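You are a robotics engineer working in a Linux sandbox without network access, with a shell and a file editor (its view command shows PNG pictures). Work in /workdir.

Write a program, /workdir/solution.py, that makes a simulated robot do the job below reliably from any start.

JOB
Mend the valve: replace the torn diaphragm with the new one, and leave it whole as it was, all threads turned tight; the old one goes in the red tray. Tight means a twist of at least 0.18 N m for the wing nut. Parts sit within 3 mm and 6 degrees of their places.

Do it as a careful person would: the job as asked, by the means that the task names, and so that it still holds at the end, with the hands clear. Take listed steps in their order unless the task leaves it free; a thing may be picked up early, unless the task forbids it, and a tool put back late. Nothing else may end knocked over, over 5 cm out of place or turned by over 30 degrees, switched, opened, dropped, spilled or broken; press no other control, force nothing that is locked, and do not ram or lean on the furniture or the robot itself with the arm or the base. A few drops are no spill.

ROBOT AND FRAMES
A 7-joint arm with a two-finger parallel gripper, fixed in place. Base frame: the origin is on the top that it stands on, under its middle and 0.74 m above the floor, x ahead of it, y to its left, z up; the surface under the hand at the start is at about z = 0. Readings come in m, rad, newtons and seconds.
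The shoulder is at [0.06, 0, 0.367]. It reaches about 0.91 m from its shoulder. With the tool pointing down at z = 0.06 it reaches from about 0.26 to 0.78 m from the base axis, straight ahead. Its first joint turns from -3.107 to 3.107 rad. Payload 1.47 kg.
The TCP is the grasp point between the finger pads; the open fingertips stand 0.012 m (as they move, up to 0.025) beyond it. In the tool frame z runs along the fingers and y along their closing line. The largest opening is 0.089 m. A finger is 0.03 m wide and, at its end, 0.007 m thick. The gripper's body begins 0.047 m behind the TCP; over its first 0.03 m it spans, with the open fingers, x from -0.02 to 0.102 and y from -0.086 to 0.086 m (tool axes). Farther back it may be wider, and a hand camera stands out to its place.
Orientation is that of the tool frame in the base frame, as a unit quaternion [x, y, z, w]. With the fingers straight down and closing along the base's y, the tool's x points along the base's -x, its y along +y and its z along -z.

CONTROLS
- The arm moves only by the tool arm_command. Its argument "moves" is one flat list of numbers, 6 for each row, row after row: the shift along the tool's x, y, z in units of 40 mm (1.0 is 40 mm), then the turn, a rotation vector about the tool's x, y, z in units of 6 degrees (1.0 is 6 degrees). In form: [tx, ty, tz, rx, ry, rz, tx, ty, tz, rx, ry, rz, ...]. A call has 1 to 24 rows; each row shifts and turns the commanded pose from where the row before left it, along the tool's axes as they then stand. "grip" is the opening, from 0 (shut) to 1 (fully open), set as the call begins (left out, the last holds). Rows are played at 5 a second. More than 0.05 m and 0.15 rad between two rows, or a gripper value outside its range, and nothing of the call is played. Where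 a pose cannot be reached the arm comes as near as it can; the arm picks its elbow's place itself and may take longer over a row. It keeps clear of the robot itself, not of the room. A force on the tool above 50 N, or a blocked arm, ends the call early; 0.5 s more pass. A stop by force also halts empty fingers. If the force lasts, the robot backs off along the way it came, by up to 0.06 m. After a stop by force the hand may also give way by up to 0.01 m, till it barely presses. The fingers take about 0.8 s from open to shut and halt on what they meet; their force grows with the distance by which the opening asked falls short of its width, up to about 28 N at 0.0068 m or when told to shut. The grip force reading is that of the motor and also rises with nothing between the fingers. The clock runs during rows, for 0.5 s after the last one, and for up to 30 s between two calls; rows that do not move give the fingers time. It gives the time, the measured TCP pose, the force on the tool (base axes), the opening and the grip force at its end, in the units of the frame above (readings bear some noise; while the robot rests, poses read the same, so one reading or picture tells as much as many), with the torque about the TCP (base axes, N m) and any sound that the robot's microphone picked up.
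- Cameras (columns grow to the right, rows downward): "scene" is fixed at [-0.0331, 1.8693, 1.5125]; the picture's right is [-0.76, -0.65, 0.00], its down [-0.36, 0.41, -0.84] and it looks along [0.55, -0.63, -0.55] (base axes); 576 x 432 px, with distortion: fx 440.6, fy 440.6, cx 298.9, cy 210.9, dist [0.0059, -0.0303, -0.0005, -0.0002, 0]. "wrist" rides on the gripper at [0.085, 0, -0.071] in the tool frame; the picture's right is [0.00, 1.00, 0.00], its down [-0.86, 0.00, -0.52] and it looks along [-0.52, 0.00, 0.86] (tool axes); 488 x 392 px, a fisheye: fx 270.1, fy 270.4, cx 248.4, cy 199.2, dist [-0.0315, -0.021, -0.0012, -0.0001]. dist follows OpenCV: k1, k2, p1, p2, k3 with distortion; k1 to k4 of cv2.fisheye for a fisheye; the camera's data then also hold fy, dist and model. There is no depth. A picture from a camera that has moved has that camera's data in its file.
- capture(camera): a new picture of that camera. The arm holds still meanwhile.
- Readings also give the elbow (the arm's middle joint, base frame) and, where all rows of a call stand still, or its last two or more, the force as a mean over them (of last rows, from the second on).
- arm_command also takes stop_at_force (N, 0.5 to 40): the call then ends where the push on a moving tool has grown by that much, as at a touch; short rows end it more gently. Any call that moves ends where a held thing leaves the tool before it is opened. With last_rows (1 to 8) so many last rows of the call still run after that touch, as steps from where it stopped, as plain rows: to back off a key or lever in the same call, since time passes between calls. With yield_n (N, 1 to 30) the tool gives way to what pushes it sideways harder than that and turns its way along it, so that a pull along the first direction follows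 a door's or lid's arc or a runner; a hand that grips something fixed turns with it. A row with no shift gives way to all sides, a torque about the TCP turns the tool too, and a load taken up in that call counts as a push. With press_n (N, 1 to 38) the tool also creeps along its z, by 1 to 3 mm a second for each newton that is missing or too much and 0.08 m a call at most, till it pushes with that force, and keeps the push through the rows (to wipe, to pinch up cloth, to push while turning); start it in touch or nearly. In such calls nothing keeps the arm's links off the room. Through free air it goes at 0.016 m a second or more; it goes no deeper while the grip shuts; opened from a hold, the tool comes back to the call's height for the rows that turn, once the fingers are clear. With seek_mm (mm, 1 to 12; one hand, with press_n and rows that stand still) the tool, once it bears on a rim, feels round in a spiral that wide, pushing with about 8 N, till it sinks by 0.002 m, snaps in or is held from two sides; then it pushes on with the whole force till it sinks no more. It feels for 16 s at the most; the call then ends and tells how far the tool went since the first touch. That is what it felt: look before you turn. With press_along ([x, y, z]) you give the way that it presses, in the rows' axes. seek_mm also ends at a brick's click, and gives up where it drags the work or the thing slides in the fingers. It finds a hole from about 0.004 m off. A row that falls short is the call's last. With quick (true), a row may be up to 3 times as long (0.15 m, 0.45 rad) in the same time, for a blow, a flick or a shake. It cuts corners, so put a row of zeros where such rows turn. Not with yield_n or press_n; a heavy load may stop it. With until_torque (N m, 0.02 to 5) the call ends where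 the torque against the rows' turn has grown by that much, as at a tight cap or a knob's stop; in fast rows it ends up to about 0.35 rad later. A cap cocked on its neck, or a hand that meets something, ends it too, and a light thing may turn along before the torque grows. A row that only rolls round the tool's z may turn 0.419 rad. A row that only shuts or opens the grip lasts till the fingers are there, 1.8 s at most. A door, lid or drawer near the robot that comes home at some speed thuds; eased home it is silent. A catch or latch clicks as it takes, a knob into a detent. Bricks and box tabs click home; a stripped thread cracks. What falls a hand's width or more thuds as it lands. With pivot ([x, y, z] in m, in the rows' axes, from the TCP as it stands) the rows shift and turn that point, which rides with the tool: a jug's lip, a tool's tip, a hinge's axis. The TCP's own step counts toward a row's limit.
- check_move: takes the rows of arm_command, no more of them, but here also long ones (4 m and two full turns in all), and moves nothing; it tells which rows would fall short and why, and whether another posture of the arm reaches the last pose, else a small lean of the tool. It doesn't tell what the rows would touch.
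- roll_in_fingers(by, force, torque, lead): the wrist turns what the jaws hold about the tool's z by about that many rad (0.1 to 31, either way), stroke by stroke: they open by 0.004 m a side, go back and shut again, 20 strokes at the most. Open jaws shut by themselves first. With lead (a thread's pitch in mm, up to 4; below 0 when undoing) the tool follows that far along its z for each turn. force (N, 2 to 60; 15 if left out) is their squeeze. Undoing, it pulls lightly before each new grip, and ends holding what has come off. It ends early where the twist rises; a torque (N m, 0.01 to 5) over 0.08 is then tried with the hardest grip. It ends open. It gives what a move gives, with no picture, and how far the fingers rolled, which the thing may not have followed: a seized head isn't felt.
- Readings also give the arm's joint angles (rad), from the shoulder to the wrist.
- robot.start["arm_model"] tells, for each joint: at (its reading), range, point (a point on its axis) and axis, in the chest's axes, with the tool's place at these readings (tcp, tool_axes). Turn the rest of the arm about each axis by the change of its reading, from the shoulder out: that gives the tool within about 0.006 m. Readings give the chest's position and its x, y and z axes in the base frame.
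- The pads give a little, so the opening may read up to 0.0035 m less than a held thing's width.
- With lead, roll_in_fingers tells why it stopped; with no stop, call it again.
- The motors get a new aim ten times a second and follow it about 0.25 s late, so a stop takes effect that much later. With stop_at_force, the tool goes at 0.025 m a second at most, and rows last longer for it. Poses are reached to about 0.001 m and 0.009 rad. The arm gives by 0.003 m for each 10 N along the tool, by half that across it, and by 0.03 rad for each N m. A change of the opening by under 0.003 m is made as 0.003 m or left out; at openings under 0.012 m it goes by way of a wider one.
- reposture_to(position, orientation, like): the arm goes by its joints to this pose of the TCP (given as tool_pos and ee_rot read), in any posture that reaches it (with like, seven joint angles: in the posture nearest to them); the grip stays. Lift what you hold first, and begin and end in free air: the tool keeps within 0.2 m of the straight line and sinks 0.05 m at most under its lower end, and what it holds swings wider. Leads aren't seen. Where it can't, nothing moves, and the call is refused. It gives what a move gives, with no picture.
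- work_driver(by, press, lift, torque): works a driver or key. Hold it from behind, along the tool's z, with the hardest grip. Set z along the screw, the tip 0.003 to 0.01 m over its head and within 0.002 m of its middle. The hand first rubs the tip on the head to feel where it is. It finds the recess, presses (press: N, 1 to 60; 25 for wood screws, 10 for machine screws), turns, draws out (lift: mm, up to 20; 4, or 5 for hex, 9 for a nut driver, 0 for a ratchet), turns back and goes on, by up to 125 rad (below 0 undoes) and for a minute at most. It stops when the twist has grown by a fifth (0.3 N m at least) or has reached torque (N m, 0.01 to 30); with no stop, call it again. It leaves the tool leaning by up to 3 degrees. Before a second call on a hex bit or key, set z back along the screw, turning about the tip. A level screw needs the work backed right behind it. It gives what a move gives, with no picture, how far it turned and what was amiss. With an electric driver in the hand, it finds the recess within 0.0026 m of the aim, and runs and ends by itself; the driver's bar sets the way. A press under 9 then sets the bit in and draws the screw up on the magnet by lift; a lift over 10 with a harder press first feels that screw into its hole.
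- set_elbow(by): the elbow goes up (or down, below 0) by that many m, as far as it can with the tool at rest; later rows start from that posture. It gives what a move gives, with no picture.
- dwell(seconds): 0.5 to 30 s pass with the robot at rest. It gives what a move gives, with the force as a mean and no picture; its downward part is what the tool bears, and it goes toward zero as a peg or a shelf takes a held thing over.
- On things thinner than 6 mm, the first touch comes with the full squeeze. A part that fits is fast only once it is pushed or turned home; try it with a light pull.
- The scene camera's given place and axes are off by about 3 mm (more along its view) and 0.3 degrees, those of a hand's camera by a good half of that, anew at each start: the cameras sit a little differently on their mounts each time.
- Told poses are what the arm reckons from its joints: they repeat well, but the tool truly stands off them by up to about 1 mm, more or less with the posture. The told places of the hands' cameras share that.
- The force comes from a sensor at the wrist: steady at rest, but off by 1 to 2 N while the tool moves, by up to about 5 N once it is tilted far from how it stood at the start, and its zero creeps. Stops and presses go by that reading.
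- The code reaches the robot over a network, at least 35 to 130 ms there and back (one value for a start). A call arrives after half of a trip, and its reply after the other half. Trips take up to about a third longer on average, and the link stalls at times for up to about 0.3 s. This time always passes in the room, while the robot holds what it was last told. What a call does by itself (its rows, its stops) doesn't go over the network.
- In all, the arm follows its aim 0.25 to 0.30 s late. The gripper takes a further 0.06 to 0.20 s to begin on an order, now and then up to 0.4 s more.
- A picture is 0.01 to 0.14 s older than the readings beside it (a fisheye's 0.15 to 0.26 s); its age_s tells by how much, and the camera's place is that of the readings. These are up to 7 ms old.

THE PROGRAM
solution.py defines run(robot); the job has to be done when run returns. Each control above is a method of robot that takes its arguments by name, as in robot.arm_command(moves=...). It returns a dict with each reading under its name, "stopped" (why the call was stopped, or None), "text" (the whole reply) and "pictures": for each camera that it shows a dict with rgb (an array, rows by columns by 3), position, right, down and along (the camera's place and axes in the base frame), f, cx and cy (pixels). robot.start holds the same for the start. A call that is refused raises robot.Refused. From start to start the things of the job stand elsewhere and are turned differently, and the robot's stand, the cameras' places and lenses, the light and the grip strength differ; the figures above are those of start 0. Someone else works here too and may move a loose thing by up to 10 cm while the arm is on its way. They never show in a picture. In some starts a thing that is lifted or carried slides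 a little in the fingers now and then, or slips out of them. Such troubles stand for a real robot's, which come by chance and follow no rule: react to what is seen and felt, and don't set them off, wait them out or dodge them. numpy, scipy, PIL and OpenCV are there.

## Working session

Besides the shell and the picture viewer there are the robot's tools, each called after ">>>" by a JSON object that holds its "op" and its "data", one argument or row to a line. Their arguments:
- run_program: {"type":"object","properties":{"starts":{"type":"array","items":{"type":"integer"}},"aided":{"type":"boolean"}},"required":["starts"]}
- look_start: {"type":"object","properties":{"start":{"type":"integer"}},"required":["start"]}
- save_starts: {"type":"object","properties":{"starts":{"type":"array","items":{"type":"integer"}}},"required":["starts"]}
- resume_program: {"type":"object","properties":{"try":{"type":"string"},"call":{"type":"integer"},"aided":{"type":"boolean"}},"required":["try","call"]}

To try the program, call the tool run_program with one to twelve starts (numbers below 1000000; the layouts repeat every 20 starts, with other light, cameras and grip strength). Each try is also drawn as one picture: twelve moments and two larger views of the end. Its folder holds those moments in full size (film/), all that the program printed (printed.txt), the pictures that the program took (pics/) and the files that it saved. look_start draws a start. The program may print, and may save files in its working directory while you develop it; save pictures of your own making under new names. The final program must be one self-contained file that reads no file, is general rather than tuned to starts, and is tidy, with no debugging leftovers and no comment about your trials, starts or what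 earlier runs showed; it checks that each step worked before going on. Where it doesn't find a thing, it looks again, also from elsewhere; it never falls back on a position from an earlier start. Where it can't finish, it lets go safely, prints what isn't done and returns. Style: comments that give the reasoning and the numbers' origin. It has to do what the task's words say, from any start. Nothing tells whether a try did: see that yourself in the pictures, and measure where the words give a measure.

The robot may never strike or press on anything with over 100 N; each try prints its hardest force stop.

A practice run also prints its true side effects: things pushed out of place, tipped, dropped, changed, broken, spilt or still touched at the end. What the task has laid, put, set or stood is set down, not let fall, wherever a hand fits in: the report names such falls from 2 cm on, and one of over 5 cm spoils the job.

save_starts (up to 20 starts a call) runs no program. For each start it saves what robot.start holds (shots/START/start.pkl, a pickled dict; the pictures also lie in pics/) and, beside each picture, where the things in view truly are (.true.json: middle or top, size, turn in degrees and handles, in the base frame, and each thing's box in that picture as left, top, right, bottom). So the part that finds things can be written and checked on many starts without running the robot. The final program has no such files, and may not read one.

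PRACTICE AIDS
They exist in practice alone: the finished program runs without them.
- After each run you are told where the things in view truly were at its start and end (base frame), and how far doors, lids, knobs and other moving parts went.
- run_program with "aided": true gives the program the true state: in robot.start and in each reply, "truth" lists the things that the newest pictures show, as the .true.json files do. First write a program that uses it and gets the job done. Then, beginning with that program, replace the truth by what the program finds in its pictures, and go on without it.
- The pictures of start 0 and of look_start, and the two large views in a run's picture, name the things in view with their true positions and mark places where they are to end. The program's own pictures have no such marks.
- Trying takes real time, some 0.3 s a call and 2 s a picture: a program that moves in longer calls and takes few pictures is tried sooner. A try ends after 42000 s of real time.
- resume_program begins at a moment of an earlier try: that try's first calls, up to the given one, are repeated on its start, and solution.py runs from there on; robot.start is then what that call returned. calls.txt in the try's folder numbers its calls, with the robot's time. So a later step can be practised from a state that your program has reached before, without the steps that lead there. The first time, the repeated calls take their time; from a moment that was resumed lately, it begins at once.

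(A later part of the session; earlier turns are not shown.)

View /workdir/runs/034_start106/film.png

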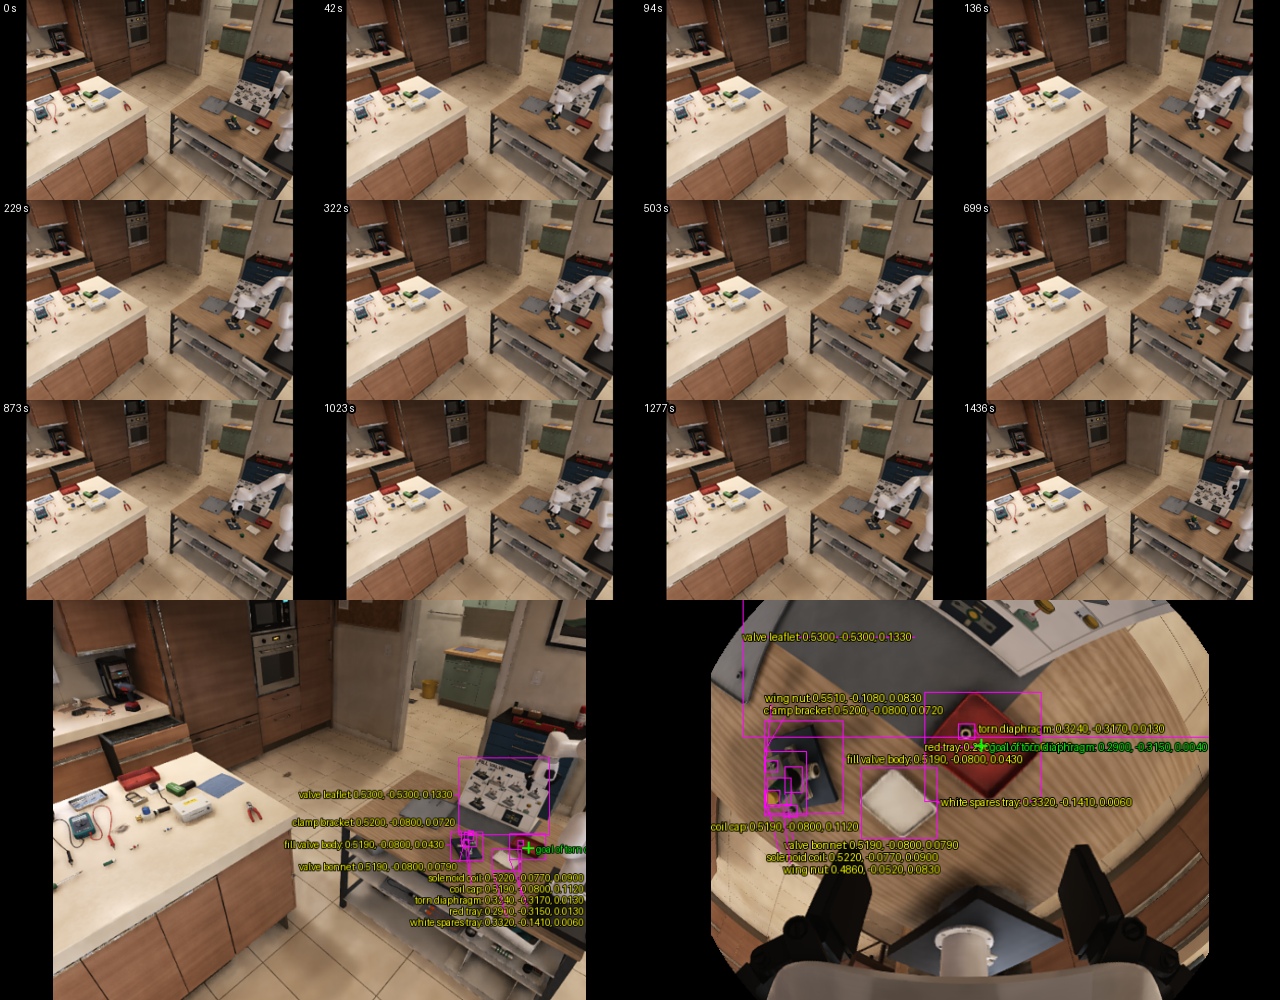

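```bash
cd /workdir && cat build.sh && wc -l src/* && cat src/a_head.py src/b_vision.py
```

```text
#!/bin/bash
cd /workdir
if [ "$1" = final ]; then cat src/*.py > solution.py; else cat src/*.py tmp/hooks.py $@ > solution.py; fi
python3 -c "import ast;ast.parse(open('solution.py').read())"
    21 src/a_head.py
   405 src/b_vision.py
   185 src/c_arm.py
   132 src/d_parts.py
   340 src/e_scene.py
   224 src/f_grips.py
   396 src/g_handling.py
   353 src/h_job.py
  2056 total
from collections import Counter
from functools import cached_property, lru_cache
from itertools import islice

import cv2
import numpy as np
from scipy.spatial import cKDTree
from scipy.spatial.transform import Rotation

MM = 0.001
DEG = np.pi / 180
UP = np.array([0.0, 0.0, 1.0])

# The wrist camera's nominal seat in the tool frame (columns: right, down, along).
CAMERA_AT = np.array([0.085, 0.0, -0.0713])
CAMERA_AXES = np.array([[0.0, -0.85648, -0.51618], [1.0, 0.0, 0.0], [0.0, -0.51618, 0.85648]])
SHOULDER_X = 0.06
FULL_OPENING = 0.0888
ROW_SHIFT, ROW_TURN = 0.04, 6 * DEG
STILL = [0.0] * 6
GIVE = 0.3 * MM


# --------------------------------------------------------------------------
# Geometry
# --------------------------------------------------------------------------

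def about_z(angle):
    c, s = np.cos(angle), np.sin(angle)
    return np.array([[c, -s, 0.0], [s, c, 0.0], [0.0, 0.0, 1.0]])


def about_x(angle):
    return Rotation.from_rotvec([angle, 0, 0]).as_matrix()


def wrap(angle, period=2 * np.pi):
    return (angle + period / 2) % period - period / 2


def unit(v):
    return v / np.maximum(np.linalg.norm(v, axis=-1, keepdims=True), 1e-12)


def dotted(start, end, spacing):
    """Points along a line, each with the line's direction."""
    count = max(2, int(np.linalg.norm(end - start) / spacing))
    points = start + np.outer((np.arange(count) + 0.5) / count, end - start)
    return np.hstack([points, np.tile(unit(end - start), (count, 1))])


@lru_cache(maxsize=None)
def fixed_edges(section, half, spacing):
    """The edges of a solid that don't depend on where it is seen from."""
    if isinstance(section, tuple):
        low, high = (np.array([[*corner, z] for corner in section]) for z in (-half, half))
        lines = [*zip(low, high), *zip(low, np.roll(low, 1, 0)), *zip(high, np.roll(high, 1, 0))]
        return np.vstack([dotted(start, end, spacing) for start, end in lines])
    angle = np.linspace(0, 2 * np.pi, max(12, int(2 * np.pi * section / spacing)), endpoint=False)
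    c, s, zero = np.cos(angle), np.sin(angle), 0 * angle
    return np.vstack([np.column_stack([section * c, section * s, zero + z, -s, c, zero]) for z in (-half, half)])


@lru_cache(maxsize=None)
def side_faces(section):
    """Outward normals and distances of the sides of an anticlockwise polygon."""
    corners = np.array(section)
    normals = unit((np.roll(corners, -1, 0) - corners)[:, ::-1] * [1, -1])
    return normals, (normals * corners).sum(1)


class Solid:
    """A cylinder or convex prism that runs from -half to half along its own z, placed in some frame (m).
    Its section is a radius, or a tuple of corners."""

    def __init__(self, section, half, middle, axes=np.eye(3)):
        self.section, self.half, self.middle, self.axes = section, half, np.array(middle, float), axes
        self.is_round = not isinstance(section, tuple)

    def moved(self, turn, shift):
        return Solid(self.section, self.half, turn @ self.middle + shift, turn @ self.axes)

    def outline(self, eye, spacing):
        """Points on the edges that may show from the eye, with their tangents."""
        edges = [fixed_edges(self.section, self.half, round(spacing, 4))]
        if self.is_round:
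            eye = (eye - self.middle) @ self.axes
            spread = np.arccos(min(1.0, self.section / max(np.hypot(eye[0], eye[1]), 1e-9)))
            for side in np.arctan2(eye[1], eye[0]) + np.array([-spread, spread]):
                top = np.array([self.section * np.cos(side), self.section * np.sin(side), self.half])
                edges.append(dotted(top * [1, 1, -1], top, spacing))
        edges = np.vstack(edges)
        return edges[:, :3] @ self.axes.T + self.middle, edges[:, 3:] @ self.axes.T

    def entry(self, eye, rays, grow=0.0):
        """At what multiple of each ray from the eye the solid begins; inf where it is missed."""
        eye, rays = (eye - self.middle) @ self.axes, rays @ self.axes
        closing, room = np.outer(rays[:, 2], [1, -1]), self.half + grow - eye[2] * np.array([1, -1])
        if not self.is_round:
            normals, distances = side_faces(self.section)
            closing = np.hstack([closing, rays[:, :2] @ normals.T])
            room = np.r_[room, distances + grow - normals @ eye[:2]]
        crossing = room / np.where(closing == 0, 1e-12, closing)
        near, far = np.where(closing < 0, crossing, -np.inf).max(1), np.where(closing < 0, np.inf, crossing).min(1)
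        if self.is_round:
            a, b = (rays[:, :2] ** 2).sum(1) + 1e-18, rays[:, :2] @ eye[:2]
            square = b * b - a * (eye[:2] @ eye[:2] - (self.section + grow) ** 2)
            root = np.sqrt(np.maximum(square, 0.0))
            near, far = np.where(square > 0, np.maximum(near, (-b - root) / a), np.inf), np.minimum(far, (root - b) / a)
        return np.where((near < far) & (far > 0), near, np.inf)

    def contains(self, points, grow=0.0):
        local = (points - self.middle) @ self.axes
        if self.is_round:
            beyond = np.hypot(local[:, 0], local[:, 1]) - self.section
        else:
            normals, distances = side_faces(self.section)
            beyond = (local[:, :2] @ normals.T - distances).max(1)
        return np.maximum(beyond, np.abs(local[:, 2]) - self.half) < grow


# A solid with these axes runs along y, and its section is given in x and z.
ALONG_Y = np.array([[1.0, 0, 0], [0, 0, -1], [0, 1, 0]])


def box(x0, x1, y0, y1, z0, z1):
    """A box between the given faces (mm)."""
    x, y, z = np.abs([x1 - x0, y1 - y0, z1 - z0]) * MM / 2
    return Solid(((x, y), (-x, y), (-x, -y), (x, -y)), z, np.array([x0 + x1, y0 + y1, z0 + z1]) * MM / 2)


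def post(diameter, z0, z1, x=0.0):
    """An upright cylinder (mm)."""
    return Solid(diameter * MM / 2, (z1 - z0) * MM / 2, np.array([x, 0, (z0 + z1) / 2]) * MM)


def pipe(diameter, y0, y1, z):
    """A cylinder that lies along y (mm)."""
    return Solid(diameter * MM / 2, abs(y1 - y0) * MM / 2, np.array([0, (y0 + y1) / 2, z]) * MM, ALONG_Y)


def plate(corners, thickness):
    """An upright plate with these corners in x and z (mm)."""
    return Solid(tuple((x * MM, z * MM) for x, z in corners), thickness * MM / 2, np.zeros(3), ALONG_Y)


def skin(solids, spacing=2 * MM):
    """Points along all the solids' edges, and along some sides of the round ones."""
    eyes = np.array([[1.0, 1.0, 1.0], [1.0, -1.0, -1.0], [-1.0, 1.0, -1.0]])
    return np.vstack([solid.outline(solid.middle + eye, spacing)[0]
                      for solid in solids for eye in (eyes if solid.is_round else eyes[:1])])


def placed(solids, turn, shift):
    return [solid.moved(turn, shift) for solid in solids]


def tip_depth(gap):
    """How far the fingertips stand beyond the TCP; found by touching the bench at these openings."""
    return np.interp(gap, np.array([0, 13, 27, 40, 53, 70, 89]) * MM,
                     np.array([24.5, 25, 25, 24.1, 22.4, 18.6, 12.2]) * MM)


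def finger_boxes(gap):
    """Faces of both fingers in the tool frame (mm): the 30 x 7 mm ends, and the wider linkage behind them."""
    tip, inner = tip_depth(gap) / MM, gap / MM / 2
    sections = [(15, 7, tip - 17, tip), (15, 13, tip - 42, tip - 17), (20, 45, tip - 90, tip - 42)]
    return [(-half, half, *sorted([side * inner, side * (inner + thickness)]), back, front)
            for half, thickness, back, front in sections for side in (-1, 1)]


def hand_boxes(gap):
    """The fingers, the gripper's body, and the camera with a margin for what is wider farther back. By the
    arm's model the forearm ends 247 mm behind the TCP and 76 mm off the tool's axis, on any side."""
    return np.array([*finger_boxes(gap), (-20, 102, -86, 86, -77, -47), (-45, 110, -88, 88, -230, -77),
                     (-125, 125, -125, 125, -290, -230)]) * MM


@lru_cache(maxsize=64)
def hand_points(gap, spacing=12 * MM):
    """Points that fill the hand."""
    grids = [np.meshgrid(*(np.linspace(low, high, int((high - low) / spacing) + 2) for low, high in faces.reshape(3, 2)))
             for faces in hand_boxes(gap)]
    return np.vstack([np.stack(grid, -1).reshape(-1, 3) for grid in grids])


# --------------------------------------------------------------------------
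# Pictures
# --------------------------------------------------------------------------

def direction_of(normals):
    return np.rint(np.arctan2(normals[:, 1], normals[:, 0]) / np.pi * 8).astype(int) % 8


class View:
    """A wrist picture, with the camera's place corrected by the calibration of its mount."""

    def __init__(self, picture, gap, mount):
        self.picture, self.gap = picture, gap
        told = np.column_stack([picture['right'], picture['down'], picture['along']])
        # The camera's axes are told to four decimals, so they also give the best tool pose.
        self.tool_axes = Rotation.from_matrix(told @ CAMERA_AXES.T).as_matrix()
        self.tool = np.array(picture['position']) - self.tool_axes @ CAMERA_AT
        self.hand = placed([box(*faces) for faces in finger_boxes(gap)], self.tool_axes, self.tool)
        self.remount(mount)
        self.rgb = cv2.GaussianBlur(picture['rgb'].astype(np.float32), (0, 0), 0.7)

    def remount(self, mount):
        """mount: the camera's shift and rotation vector from its nominal seat, in tool axes."""
        self.eye = self.tool + self.tool_axes @ (CAMERA_AT + mount[:3])
        self.axes = self.tool_axes @ Rotation.from_rotvec(mount[3:6]).as_matrix() @ CAMERA_AXES

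    def project(self, points):
        lens = self.picture
        local = (points - self.eye) @ self.axes
        off = np.maximum(np.hypot(local[..., 0], local[..., 1]), 1e-12)
        angle = np.minimum(np.arctan2(off, local[..., 2]), 1.4)
        scale = angle * np.polyval([*lens['dist'][3::-1], 1.0], angle ** 2) / off
        return np.stack([lens['cx'] + lens['f'] * scale * local[..., 0],
                         lens['cy'] + lens['fy'] * scale * local[..., 1]], -1)

    def rays(self, pixels):
        lens = self.picture
        flat = (np.asarray(pixels, float) - [lens['cx'], lens['cy']]) / [lens['f'], lens['fy']]
        bent = np.maximum(np.linalg.norm(flat, axis=-1, keepdims=True), 1e-12)
        angle = bent
        for _ in range(6):
            angle = bent / np.polyval([*lens['dist'][3::-1], 1.0], np.minimum(angle, 1.4) ** 2)
        return np.concatenate([flat / bent * np.sin(angle), np.cos(angle)], -1) @ self.axes.T

    def on_level(self, pixels, z):
        rays = self.rays(pixels)
        return self.eye + rays * (z - self.eye[2]) / np.minimum(rays[..., 2:], -1e-6)

    def shows(self, points, fingers=2 * MM):
        """Which points lie in the picture, clear of its dark corners, the hand's body and the fingers."""
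        pixels = self.project(points)
        height, width = self.rgb.shape[:2]
        clear = (pixels > 6).all(1) & (pixels[:, 0] < width - 6) & (pixels[:, 1] < height - 50)
        clear &= np.linalg.norm(pixels - [width / 2, height / 2], axis=1) < 0.51 * width
        for solid in self.hand:
            clear &= solid.entry(self.eye, points - self.eye, fingers) > 1
        return clear

    def sample(self, pixels, image=None):
        image = self.rgb if image is None else image
        flat = np.asarray(pixels, np.float32).reshape(-1, 2)
        # cv2.remap wants a map of fewer than 32767 rows and columns.
        padded = np.zeros((-(-max(len(flat), 1) // 1024) * 1024, 2), np.float32)
        padded[:len(flat)] = flat
        values = cv2.remap(image, padded.reshape(-1, 1024, 2), None, cv2.INTER_LINEAR,
                           borderMode=cv2.BORDER_REPLICATE)
        return values.reshape(len(padded), -1)[:len(flat)].reshape(*np.shape(pixels)[:-1], -1)

    def edges(self, solids, others=(), spacing=1.5 * MM, fingers=2 * MM):
        """The solids' visible edge points, and the edges' normals in the picture."""
        parts = [solid.outline(self.eye, spacing) for solid in solids]
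        points, tangents = np.vstack([p[0] for p in parts]), np.vstack([p[1] for p in parts])
        seen = self.shows(points, fingers)
        for solid in [*solids, *others]:
            seen &= solid.entry(self.eye, points - self.eye, -0.05 * MM) > 1
        along = unit(self.project(points + 0.1 * MM * tangents) - self.project(points))
        return points[seen], along[seen, ::-1] * [1, -1]

    def snap_to_edges(self, points, normals, reach):
        """Where the picture's edge crosses each normal, within reach (px), and how sure that is."""
        steps = np.arange(-reach - 1.0, reach + 1.01, 0.5)
        start = self.project(points)
        line = start[:, None] + steps[None, :, None] * normals[:, None]
        side = normals[:, None, ::-1] * [1, -1]
        colour = sum(self.sample(line + k * side) for k in (-1, 0, 1)) / 3
        # The root of the grey level evens out edges in light and in shade.
        colour = np.sqrt(colour + 8)
        slope = np.linalg.norm(colour[:, 2:] - colour[:, :-2], axis=2)
        before, middle, after = slope[:, :-2], slope[:, 1:-1], slope[:, 2:]
        steps = steps[2:-2]
        merit = np.where((middle >= before) & (middle > after), middle, 0.0)
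        merit = np.sqrt(merit) * np.exp(-0.5 * (steps / (0.7 * reach)) ** 2)
        best = (np.arange(len(points)), merit.argmax(1))
        curve = np.minimum(before[best] - 2 * middle[best] + after[best], -1e-6)
        shift = steps[best[1]] + 0.5 * np.clip(0.5 * (before[best] - after[best]) / curve, -0.5, 0.5)
        sure = np.where(merit[best] > 0, np.clip((middle[best] - 0.15) / 0.6, 0, 1), 0.0)
        return start + shift[:, None] * normals, sure

    def edge_maps(self, known):
        """For eight directions of the normal, how surely such an edge passes near each pixel,
        leaving out the edges that the known solids account for."""
        colour = np.sqrt(self.rgb + 8)
        dx, dy = (cv2.Sobel(colour, cv2.CV_32F, *order) / 8 for order in ((1, 0), (0, 1)))
        slopes = [np.linalg.norm(dx * np.cos(a) + dy * np.sin(a), axis=2) for a in np.arange(8) * np.pi / 8]
        maps = [np.clip((slopes[k] - slopes[k - 4] - 0.1) / 0.45, 0, 1).astype(np.float32) for k in range(8)]
        if known:
            points, normals = self.edges(known, spacing=MM)
            for pixel, kind in zip(np.rint(self.project(points)).astype(int).tolist(), direction_of(normals)):
                for k in (kind - 1, kind, kind - 7):
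                    cv2.circle(maps[k], pixel, 2, 0.0, -1)
        return np.array([cv2.GaussianBlur(m, (0, 0), 0.8) for m in maps])

    @cached_property
    def tints(self):
        """Log red, green and blue against the bench's wood, which takes out the light's strength and cast."""
        logs = np.log(self.rgb + 6)
        red, green, blue = np.moveaxis(logs, 2, 0)
        woody = (abs(red - green - 0.3) < 0.17) & (abs(green - blue - 0.33) < 0.22)
        woody[:, :100] = woody[:, -100:] = woody[-130:] = False
        return logs - (np.median(logs[woody], axis=0) if woody.sum() > 500 else np.log([150, 115, 85])).astype(np.float32)

    def painted(self, paint):
        """Mask of the pixels that have one of the PAINTS."""
        return PAINTS[paint](*np.moveaxis(self.tints, 2, 0)).astype(np.float32)

    def plan(self, paint, points):
        """Which of the points show, in that paint."""
        return (self.sample(self.project(points), self.painted(paint))[:, 0] > 0.5) & self.shows(points)


# Limits lie halfway between each colour's tint and that of the nearest other colour in the scene.
PAINTS = {
    'wood': lambda r, g, b: (abs(r - g) < 0.08) & (abs(b - g) < 0.10) & (g < 0.24) & (g > -0.9),
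    'red': lambda r, g, b: r - g > 0.4,
    'white': lambda r, g, b: (g > 0.1) & (b - r > 0.22),
    'yellow': lambda r, g, b: (g - b > 0.18) & (g - r > -0.1) & (g - r < 0.3) & (g > -0.6),
    'green': lambda r, g, b: (g - r > 0.55) & (g - b > -0.25),
    'blue': lambda r, g, b: (b - r > 0.62) & (b - g > 0.38),
}


def confirmed(views, solids, others=(), fingers=2 * MM):
    """For each visible edge point in each view, how surely the picture has an edge within about a pixel."""
    marks = [np.zeros(0)]
    for view in views:
        points, normals = view.edges(solids, others, fingers=fingers)
        if len(points):
            found, sure = view.snap_to_edges(points, normals, 2.0)
            marks.append(sure * np.exp(-0.5 * ((found - view.project(points)) ** 2).sum(1)))
    return np.concatenate(marks)


def agreement(views, solids, others=(), fingers=2 * MM):
    """The share of the solids' visible edges that the pictures confirm; a few points alone prove little."""
    marks = confirmed(views, solids, others, fingers)
    return float(marks.sum() / max(len(marks), 30))


# Twists (shift, rotation vector) that a fitted model may make.
SHIFTS = np.eye(6)[:2]
SHIFTS_AND_YAW = np.eye(6)[[0, 1, 5]]
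ANY_TWIST = np.eye(6)


def fit_edges(views, solids, position, axes, others=(), freedom=SHIFTS_AND_YAW, reaches=(5, 3, 2, 2), mount=None):
    """Move a model until its edges lie on those in the pictures; returns its position and axes.

    Each round looks for the edges within one of the reaches (px). If a mount is given, the
    camera's seat is fitted as well, in place."""
    size = np.linalg.norm(skin(solids, 6 * MM), axis=1).max()
    twists = freedom * np.repeat([MM, MM / size], 3)
    seats = np.diag([MM] * 3 + [3 * MM] * 3) if mount is not None else np.zeros((0, 6))
    for reach in reaches:
        misses, slopes, weights = [], [], []
        for view in views:
            points, normals = view.edges(placed(solids, axes, position), others, max(MM, size / 40))
            if not len(points):
                continue
            found, sure = view.snap_to_edges(points, normals, reach)
            pixels = view.project(points)
            moved = [view.project(points + t[:3] + np.cross(t[3:], points - position)) for t in twists]
            for seat in seats:
                view.remount(mount + seat)
                moved.append(view.project(points))
            misses.append(((found - pixels) * normals).sum(1))
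            slopes.append(np.column_stack([((m - pixels) * normals).sum(1) for m in moved]))
            weights.append(sure)
        if not misses:
            break
        miss, slope, sure = np.concatenate(misses), np.vstack(slopes), np.concatenate(weights)
        step, tether = np.zeros(slope.shape[1]), np.zeros(slope.shape[1])
        if mount is not None:
            tether[len(twists):] = mount / np.diag(seats)
        # Edges that belong to something else are weighted down; the seat is tied to its nominal place.
        stiffness = np.r_[np.full(len(twists), 0.3), np.full(len(seats), 4.0)]
        for _ in range(5):
            weight = sure / (1 + ((miss - slope @ step) / (0.3 * reach)) ** 2)
            step = np.linalg.solve(slope.T @ (slope * weight[:, None]) + np.diag(stiffness),
                                   slope.T @ (weight * miss) - stiffness * tether)
        twist = step[:len(twists)] @ twists
        position, axes = position + twist[:3], Rotation.from_rotvec(twist[3:]).as_matrix() @ axes
        if mount is not None:
            mount += step[len(twists):] @ seats
            for view in views:
                view.remount(mount)
    return position, axes


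TILE = 48 * MM


def tiles_round(middle, radius):
    """Middles of the square tiles that cover a level disc."""
    steps = np.arange(-round(radius / TILE), round(radius / TILE) + 1) * TILE
    return [middle + [x, y, 0] for x in steps for y in steps if np.hypot(x, y) < radius + TILE / 2]


def likely_poses(views, solids, guesses, known, count):
    """Slide a model over the tile round each guessed pose, in steps of 2 mm; returns the poses that meet
    the most edges. Within a tile the model looks alike, so its outline is worked out only once."""
    spacing = np.linalg.norm(skin(solids, 6 * MM), axis=1).max() / 10
    steps = np.linspace(-TILE / 2, TILE / 2, 25)
    shifts = np.stack(np.meshgrid(steps, steps, [0.0]), -1).reshape(-1, 3)
    probes = np.eye(3)[:2] * TILE / 3
    edge_maps, poses = [view.edge_maps(known) for view in views], []
    for position, axes in guesses:
        shape, support, total = placed(solids, axes, position), np.zeros(len(shifts)), 10 * len(views)
        for view, maps in zip(views, edge_maps):
            points, normals = view.edges(shape, spacing=spacing, fingers=-5 * MM)
            slopes = np.array([view.project(points + p) - view.project(points - p) for p in probes]) / (2 * TILE / 3)
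            u, v = np.moveaxis(np.rint(view.project(points) + np.tensordot(shifts[:, :2], slopes, 1)).astype(int), 2, 0)
            support += maps[direction_of(normals), v.clip(0, maps.shape[1] - 1), u.clip(0, maps.shape[2] - 1)].sum(1)
            total += len(points)
        poses.append((support.max() / total, position + shifts[support.argmax()], axes))
    # One busy spot must not take all the places.
    chosen = []
    for _, position, axes in sorted(poses, key=lambda pose: -pose[0]):
        if len(chosen) < count and sum(np.linalg.norm(position - other) < 15 * MM for other, _ in chosen) < 6:
            chosen.append((position, axes))
    return chosen
```

```bash
cd /workdir && cat src/c_arm.py src/d_parts.py
```

```text
# --------------------------------------------------------------------------
# The arm
# --------------------------------------------------------------------------

class Trouble(Exception):
    """A step that did not work."""


def leaned(axes, lean):
    """Tool axes turned about the closing line; a lean above 0 tips the fingers towards the camera's side."""
    return axes @ Rotation.from_rotvec([0, lean, 0]).as_matrix()


def pointing_down(yaw, lean=0.0):
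    """Tool axes with the camera's side towards yaw."""
    return leaned(about_z(yaw) @ np.diag([1.0, -1.0, -1.0]), lean)


def yaw_of(axes):
    return np.arctan2(axes[1, 0], axes[0, 0])


def is_steep(axes):
    """Whether the tool leans past the line of the forearm. If it rolls meanwhile, the wrist or the elbow swings round."""
    return axes[2, 0] > np.sin(35 * DEG)


def angle_between(axes, other):
    return Rotation.from_matrix(axes.T @ other).magnitude()


def bearing(point):
    """Direction of a point from the shoulder."""
    return np.arctan2(point[1], point[0] - SHOULDER_X)


def reach_of(point):
    return np.hypot(point[..., 0] - SHOULDER_X, point[..., 1])


def roll_of(position, axes):
    """How far the last joint is from the middle of its range of +-175 degrees."""
    return wrap(yaw_of(axes) - bearing(position))


def at_height(point, z):
    return np.array([point[0], point[1], z], float)


def level_distance(point, other):
    return np.hypot(point[..., 0] - other[0], point[..., 1] - other[1])


def poses_between(start, start_axes, end, end_axes, step, turn):
    """Poses along a straight line, both ends included, rolling the way that keeps the last joint in its range."""
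    roll = bearing(end) + roll_of(end, end_axes) - bearing(start) - roll_of(start, start_axes)
    tilt = Rotation.from_matrix((about_z(roll) @ start_axes).T @ end_axes).as_rotvec()
    count = max(1, int(np.ceil(max(np.linalg.norm(end - start) / step, (abs(roll) + np.linalg.norm(tilt)) / turn))))
    return [(start + (end - start) * t, about_z(roll * t) @ start_axes @ Rotation.from_rotvec(tilt * t).as_matrix())
            for t in np.linspace(0, 1, count + 1)]


def poses_round(start, start_axes, end, end_axes, step, turn):
    """The same, but on an arc round the robot."""
    line = poses_between(start, start_axes, end, end_axes, step, turn)
    reaches, bearings = (np.linspace(measure(start), measure(end), len(line)) for measure in (reach_of, bearing))
    return [(np.array([SHOULDER_X + r * np.cos(b), r * np.sin(b), point[2]]), axes)
            for r, b, (point, axes) in zip(reaches, bearings, line)]


def rows_through(poses, step, turn):
    stages = [poses[0]] + [pose for a, b in zip(poses, poses[1:]) for pose in poses_between(*a, *b, step, turn)[1:]]
    return [[*(a.T @ (end - start) / ROW_SHIFT), *(Rotation.from_matrix(a.T @ b).as_rotvec() / ROW_TURN)]
            for (start, a), (end, b) in zip(stages, stages[1:])]


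class Arm:
    """Turns poses in the base frame into rows. Rows count from the commanded pose, which the
    robot doesn't tell, so it is tracked here and pulled towards the measured one in free air."""

    def __init__(self, robot):
        self.robot, self.now = robot, robot.start
        self.aim, self.aim_axes = self.position, self.axes
        self.mount = np.zeros(6)
        self.sounds = ''

    @property
    def position(self):
        return np.array(self.now['tool_pos'], float)

    @property
    def axes(self):
        return Rotation.from_quat(self.now['ee_rot']).as_matrix()

    @property
    def force(self):
        return np.array(self.now.get('mean force', self.now['force']), float)

    @property
    def twist(self):
        """The torque about the vertical; above 0 it resists a clockwise turn."""
        return self.now['moment'][2]

    @property
    def gap(self):
        return self.now['finger_gap']

    def call(self, control, **arguments):
        try:
            reply = getattr(self.robot, control)(**arguments)
        except self.robot.Refused as refusal:
            raise Trouble(f'the robot refused a call: {refusal}')
        self.sounds += str(reply.get('heard', ''))
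        return reply

    def play(self, rows, opening=None, **options):
        if opening is not None:
            options['grip'] = float(np.clip(opening / FULL_OPENING, 0, 1))
        self.now = self.call('arm_command', moves=np.ravel(rows).tolist(), **options)
        return self.now['stopped']

    def rest(self, rows=3, opening=None):
        """Stand still, to let the fingers move or to get the force as a mean."""
        self.play([STILL] * rows, opening)
        return self.force

    def resync(self):
        self.aim, self.aim_axes = self.position, self.axes

    def press(self, force, rows=2, **options):
        """Push down with that force. The commanded pose ends deeper than the tool by what the arm gives."""
        self.play([STILL] * rows, press_n=force, **options)
        self.resync()
        self.aim[2] -= self.now['force'][2] * GIVE

    def move(self, position, axes=None, via=(), step=30 * MM, turn=0.14, free=True, after=0, **options):
        """Go in straight lines, then stand still for so many rows. Returns why the robot stopped short, or None."""
        position = np.array(position, float)
        axes = self.aim_axes if axes is None else axes
        start, start_axes = self.aim, self.aim_axes
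        rows = rows_through([(start, start_axes), *via, (position, axes)], step, turn) + [STILL] * after
        self.aim, self.aim_axes = position, axes
        for part in np.array_split(np.array(rows, float), -(-len(rows) // 24)):
            stopped = self.play(part, **options)
            if stopped:
                # After a touch the commanded pose lies on the row's line, as far as the tool got.
                way = unit(position - start)
                self.aim = start + way * (way @ (self.position - start))
                if via or 'line' not in stopped or angle_between(axes, start_axes) > 0.02:
                    self.resync()
                return stopped
        if free:
            # Poses scatter by up to 1 mm and 0.009 rad; more than that is a drift of the tracked pose.
            miss = self.position - self.aim
            twist = Rotation.from_matrix(self.aim_axes.T @ self.axes).as_rotvec()
            self.aim = self.aim + miss * (1.0 if np.linalg.norm(miss) > 1.8 * MM else 0.3)
            self.aim_axes = self.aim_axes @ Rotation.from_rotvec(
                twist * (1.0 if np.linalg.norm(twist) > 0.012 else 0.3)).as_matrix()
        return None

    def settle(self, position, axes, within):
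        """Step on until the measured place is that near, sideways, to the wanted one."""
        for _ in range(4):
            if level_distance(self.position, position) < within and abs(self.position[2] - position[2]) < 0.8 * MM:
                break
            self.aim = self.aim + 0.6 * (self.position - self.aim)
            self.move(position, axes, free=False, after=1)

    def reaches(self, *poses):
        """Whether straight lines through these poses are in reach from here."""
        rows = rows_through([(self.aim, self.aim_axes), *poses], step=0.3, turn=1.2)
        return 'every row is in reach' in self.call('check_move', moves=np.ravel(rows).tolist())['text']

    def reposture(self, position, axes):
        """Go by the joints into the elbow-up posture, in which the arm's plane is upright."""
        self.now = self.call('reposture_to', position=position.tolist(),
                             orientation=Rotation.from_matrix(axes).as_quat().tolist(),
                             like=[float(bearing(position)), 0.2, 0.0, 2.2, 0.0, 0.7, -float(roll_of(position, axes))])
        self.aim, self.aim_axes = position, axes

    def look(self):
        self.now = {**self.now, **self.call('capture', camera='wrist')}
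        return View(self.now['pictures']['wrist'], self.gap, self.mount)


# --------------------------------------------------------------------------
# The valve and its parts (mm; sizes fitted to pictures of them from many sides)
# --------------------------------------------------------------------------

STUD_X = 43.0
PITCH = 0.8 * MM
TRAY_FLOOR = 4 * MM

# x runs from stud to stud; the thin port and the coil's terminals point to -y.
VALVE_BODY = [
    box(-75, 75, -55, 55, 0, 13.6), post(43, 13.6, 45), box(-53.5, 53.5, -10.5, 10.5, 13.6, 23),
    pipe(14.7, -15, -50.2, 28), pipe(26, 15, 49.2, 29),
    *(post(11, 23, 69, x) for x in (-STUD_X, STUD_X)), *(post(4.6, 69, 85, x) for x in (-STUD_X, STUD_X))]


class Pinch:
    """A way to hold a part (mm): its width there, the line on which the pads then bear, the direction
    in which the fingers close (None: any way across its z), and the gap that they read, if less."""

    def __init__(self, width, start, end, across=None, gap=None):
        self.width, self.gap, self.across = width * MM, (gap or width) * MM, across
        self.is_soft = gap is not None
        count = int(np.linalg.norm(np.subtract(end, start))) + 1
        self.line = np.linspace(start, end, count) * MM

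    def matches(self, gap):
        """Whether the fingers read as they should in this hold; how far rubber gives depends on the grip's strength."""
        if self.is_soft:
            return self.gap / 2 < gap < self.width
        return abs(gap - self.gap) < 1.6 * MM


def across_z(width, z0, z1, across=None, gap=None):
    return Pinch(width, (0, 0, z0), (0, 0, z1), across, gap)


class Part:
    """A loose part, and what is known of it. Its z is 0 at its foot; bores count as solids, for their rims.

    pinches: the first is the usual one, with the fingertips at tips above the foot.
    seat: the height of its foot on the valve. It begins to engage at entry above that, and
        stops short of it by proud until it is screwed or pressed home.
    period: the turn about z after which it looks the same, 0 for a round part.
    rests: the tilts and spins in which it can lie, besides standing (degrees); the first is on its side.
    reversible: it is the same either way up.
    where: 'valve' (in its seat), 'hand', 'loose' (seen lying or standing) or 'lost'."""

    def __init__(self, name, solids, pinches, tips, seat, entry, rests, proud=0.0, period=0, reversible=False,
                 paint=None, x=0.0, yaw=0):
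        self.name, self.solids, self.pinches, self.paint = name, solids, pinches, paint
        self.tips, self.entry, self.proud = tips * MM, entry * MM, proud * MM
        self.period, self.reversible, self.is_nut = period * DEG, reversible, x != 0
        self.seat, self.seat_yaw = np.array([x, 0, seat]) * MM, yaw * DEG
        self.rests = [np.eye(3)] + [about_x(tilt * DEG) @ about_z(spin * DEG) for tilt, spin in rests]
        self.side_tilt = rests[0][0] * DEG
        self.skin = skin(solids)
        self.radius, self.height = np.hypot(*self.skin[:, :2].T).max(), self.skin[:, 2].max() + self.skin[:, 2].min()
        self.core = 0.6 * self.skin + 0.2 * self.height * UP
        self.where, self.position, self.axes = 'valve', None, np.eye(3)
        self.spot = self.hold = None
        self.rise = 0.0           # of a nut along its stud
        self.put = None           # where the hand last let it go: 'bench', 'tray' or 'valve'
        self.fastened = False
        self.slides = 0           # how often it was seen to have slid in the fingers
        self.failed_grips = []    # its place and the tool's axes at each
        self.missed_at = []       # places where a close look did not show it

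    @property
    def shape(self):
        return placed(self.solids, self.axes, self.position)

    @property
    def middle(self):
        return self.position + self.axes[:, 2] * self.height / 2

    @property
    def floor(self):
        """The height of its lowest point."""
        return self.position[2] + (self.skin @ self.axes[2]).min()

    @property
    def upright(self):
        return self.axes[2, 2] > np.cos(4 * DEG)

    def resting(self, point, axes):
        """The pose in which it lies with these axes on a level through the point, its middle over the point."""
        drop = 0.0 if axes[2, 2] > 0.9999 else (self.skin @ axes[2]).min()
        return point - at_height(axes[:, 2] * self.height / 2, drop), axes

    def attitudes(self, rests, step=12 * DEG):
        """Each of the rests at each turn about the vertical that makes a difference."""
        return [about_z(yaw) @ rest for rest in rests
                for yaw in np.arange(0, max(self.period if abs(rest[2, 2]) > 0.99 else 2 * np.pi, step) - 0.01, step)]

    def lay(self, position, axes):
        """Note that it lies loose in this pose; of the two poses of a reversible part, take the upright one."""
        if self.reversible and axes[2, 2] < 0:
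            position, axes = position + axes[:, 2] * self.height, axes @ about_x(np.pi)
        self.where, self.position, self.axes = 'loose', position, axes


def make_parts():
    """The parts in the order in which they come off; then the spare."""
    x, y = np.eye(3)[:2]
    pins = [box(20.7, 26.7, side * 3.2, side * 4.8, 13, 17.5) for side in (-1, 1)]
    coil = [post(33.6, 1, 29), post(15.5, 1, 29), box(14, 20.7, -7.5, 7.5, 8.5, 21.5), *pins]
    wing = plate([(5.2, 2.3), (11.8, 5.4), (13.8, 12.4), (13.1, 15), (8.7, 16), (5, 9.1)], 2.5)
    nut = dict(solids=[post(11.5, 0, 8.5), post(4.8, 0, 8.5), wing, wing.moved(about_z(np.pi), np.zeros(3))],
               pinches=[across_z(12, 1, 8, y), across_z(28, 9, 15, x)],
               tips=2, seat=75, entry=10, proud=4.6, rests=[(90, -19), (90, 19), (121, 0), (180, 0)], period=180)
    bracket = [box(-55, 55, -17, 17, 0, 5.6), post(15.6, 0, 5.6), post(5.5, 0, 5.6, -STUD_X), post(5.5, 0, 5.6, STUD_X)]
    # The rubber stem gives so far that the fingers read 8 mm.
    diaphragm = dict(pinches=[across_z(15, 6, 17, gap=8)], tips=8, seat=45, entry=5, rests=[(110, 0), (180, 0)])
    return [
        Part('cap', [post(23.7, 0, 11.5), post(15.5, 0, 8)], [across_z(24, 1, 11)],
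             tips=1.5, seat=106, entry=7, proud=1.2, rests=[(90, 0), (180, 0)], paint='yellow'),
        Part('coil', coil, [across_z(33.8, 2, 28, y), across_z(33.8, 2, 28)], tips=18, seat=75, entry=38,
             rests=[(90, spin) for spin in range(-40, 91, 26)], period=360, reversible=True, paint='green', yaw=-90),
        Part('first wing nut', **nut, x=STUD_X),
        Part('second wing nut', **nut, x=-STUD_X),
        Part('bracket', bracket, [Pinch(33.8, (-15, 0, 3), (15, 0, 3), y)],
             tips=0.8, seat=69, entry=44, rests=[(25, 0)], period=180, reversible=True),
        Part('bonnet', [post(41.4, 0, 23.8), post(35, 0, 15), post(14.6, 23.8, 67.2)],
             [across_z(14.8, 26, 66), across_z(42, 2, 22)], tips=42, seat=45, entry=40, rests=[(107, 0), (90, 0)]),
        Part('plunger', [post(7.6, 0.5, 29.5)], [across_z(8, 1, 29)],
             tips=15, seat=55, entry=8, rests=[(90, 0)], reversible=True),
        Part('torn diaphragm', [post(24.8, 0, 3.6), post(14.6, 3.6, 12), post(14.6, 12, 18), post(8.3, 10, 18)],
             **diaphragm),
        Part('new diaphragm', [post(25, 0, 2.2), post(14.6, 2.2, 17.2), post(8.5, 10, 17.2)], **diaphragm,
             paint='blue')]
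```

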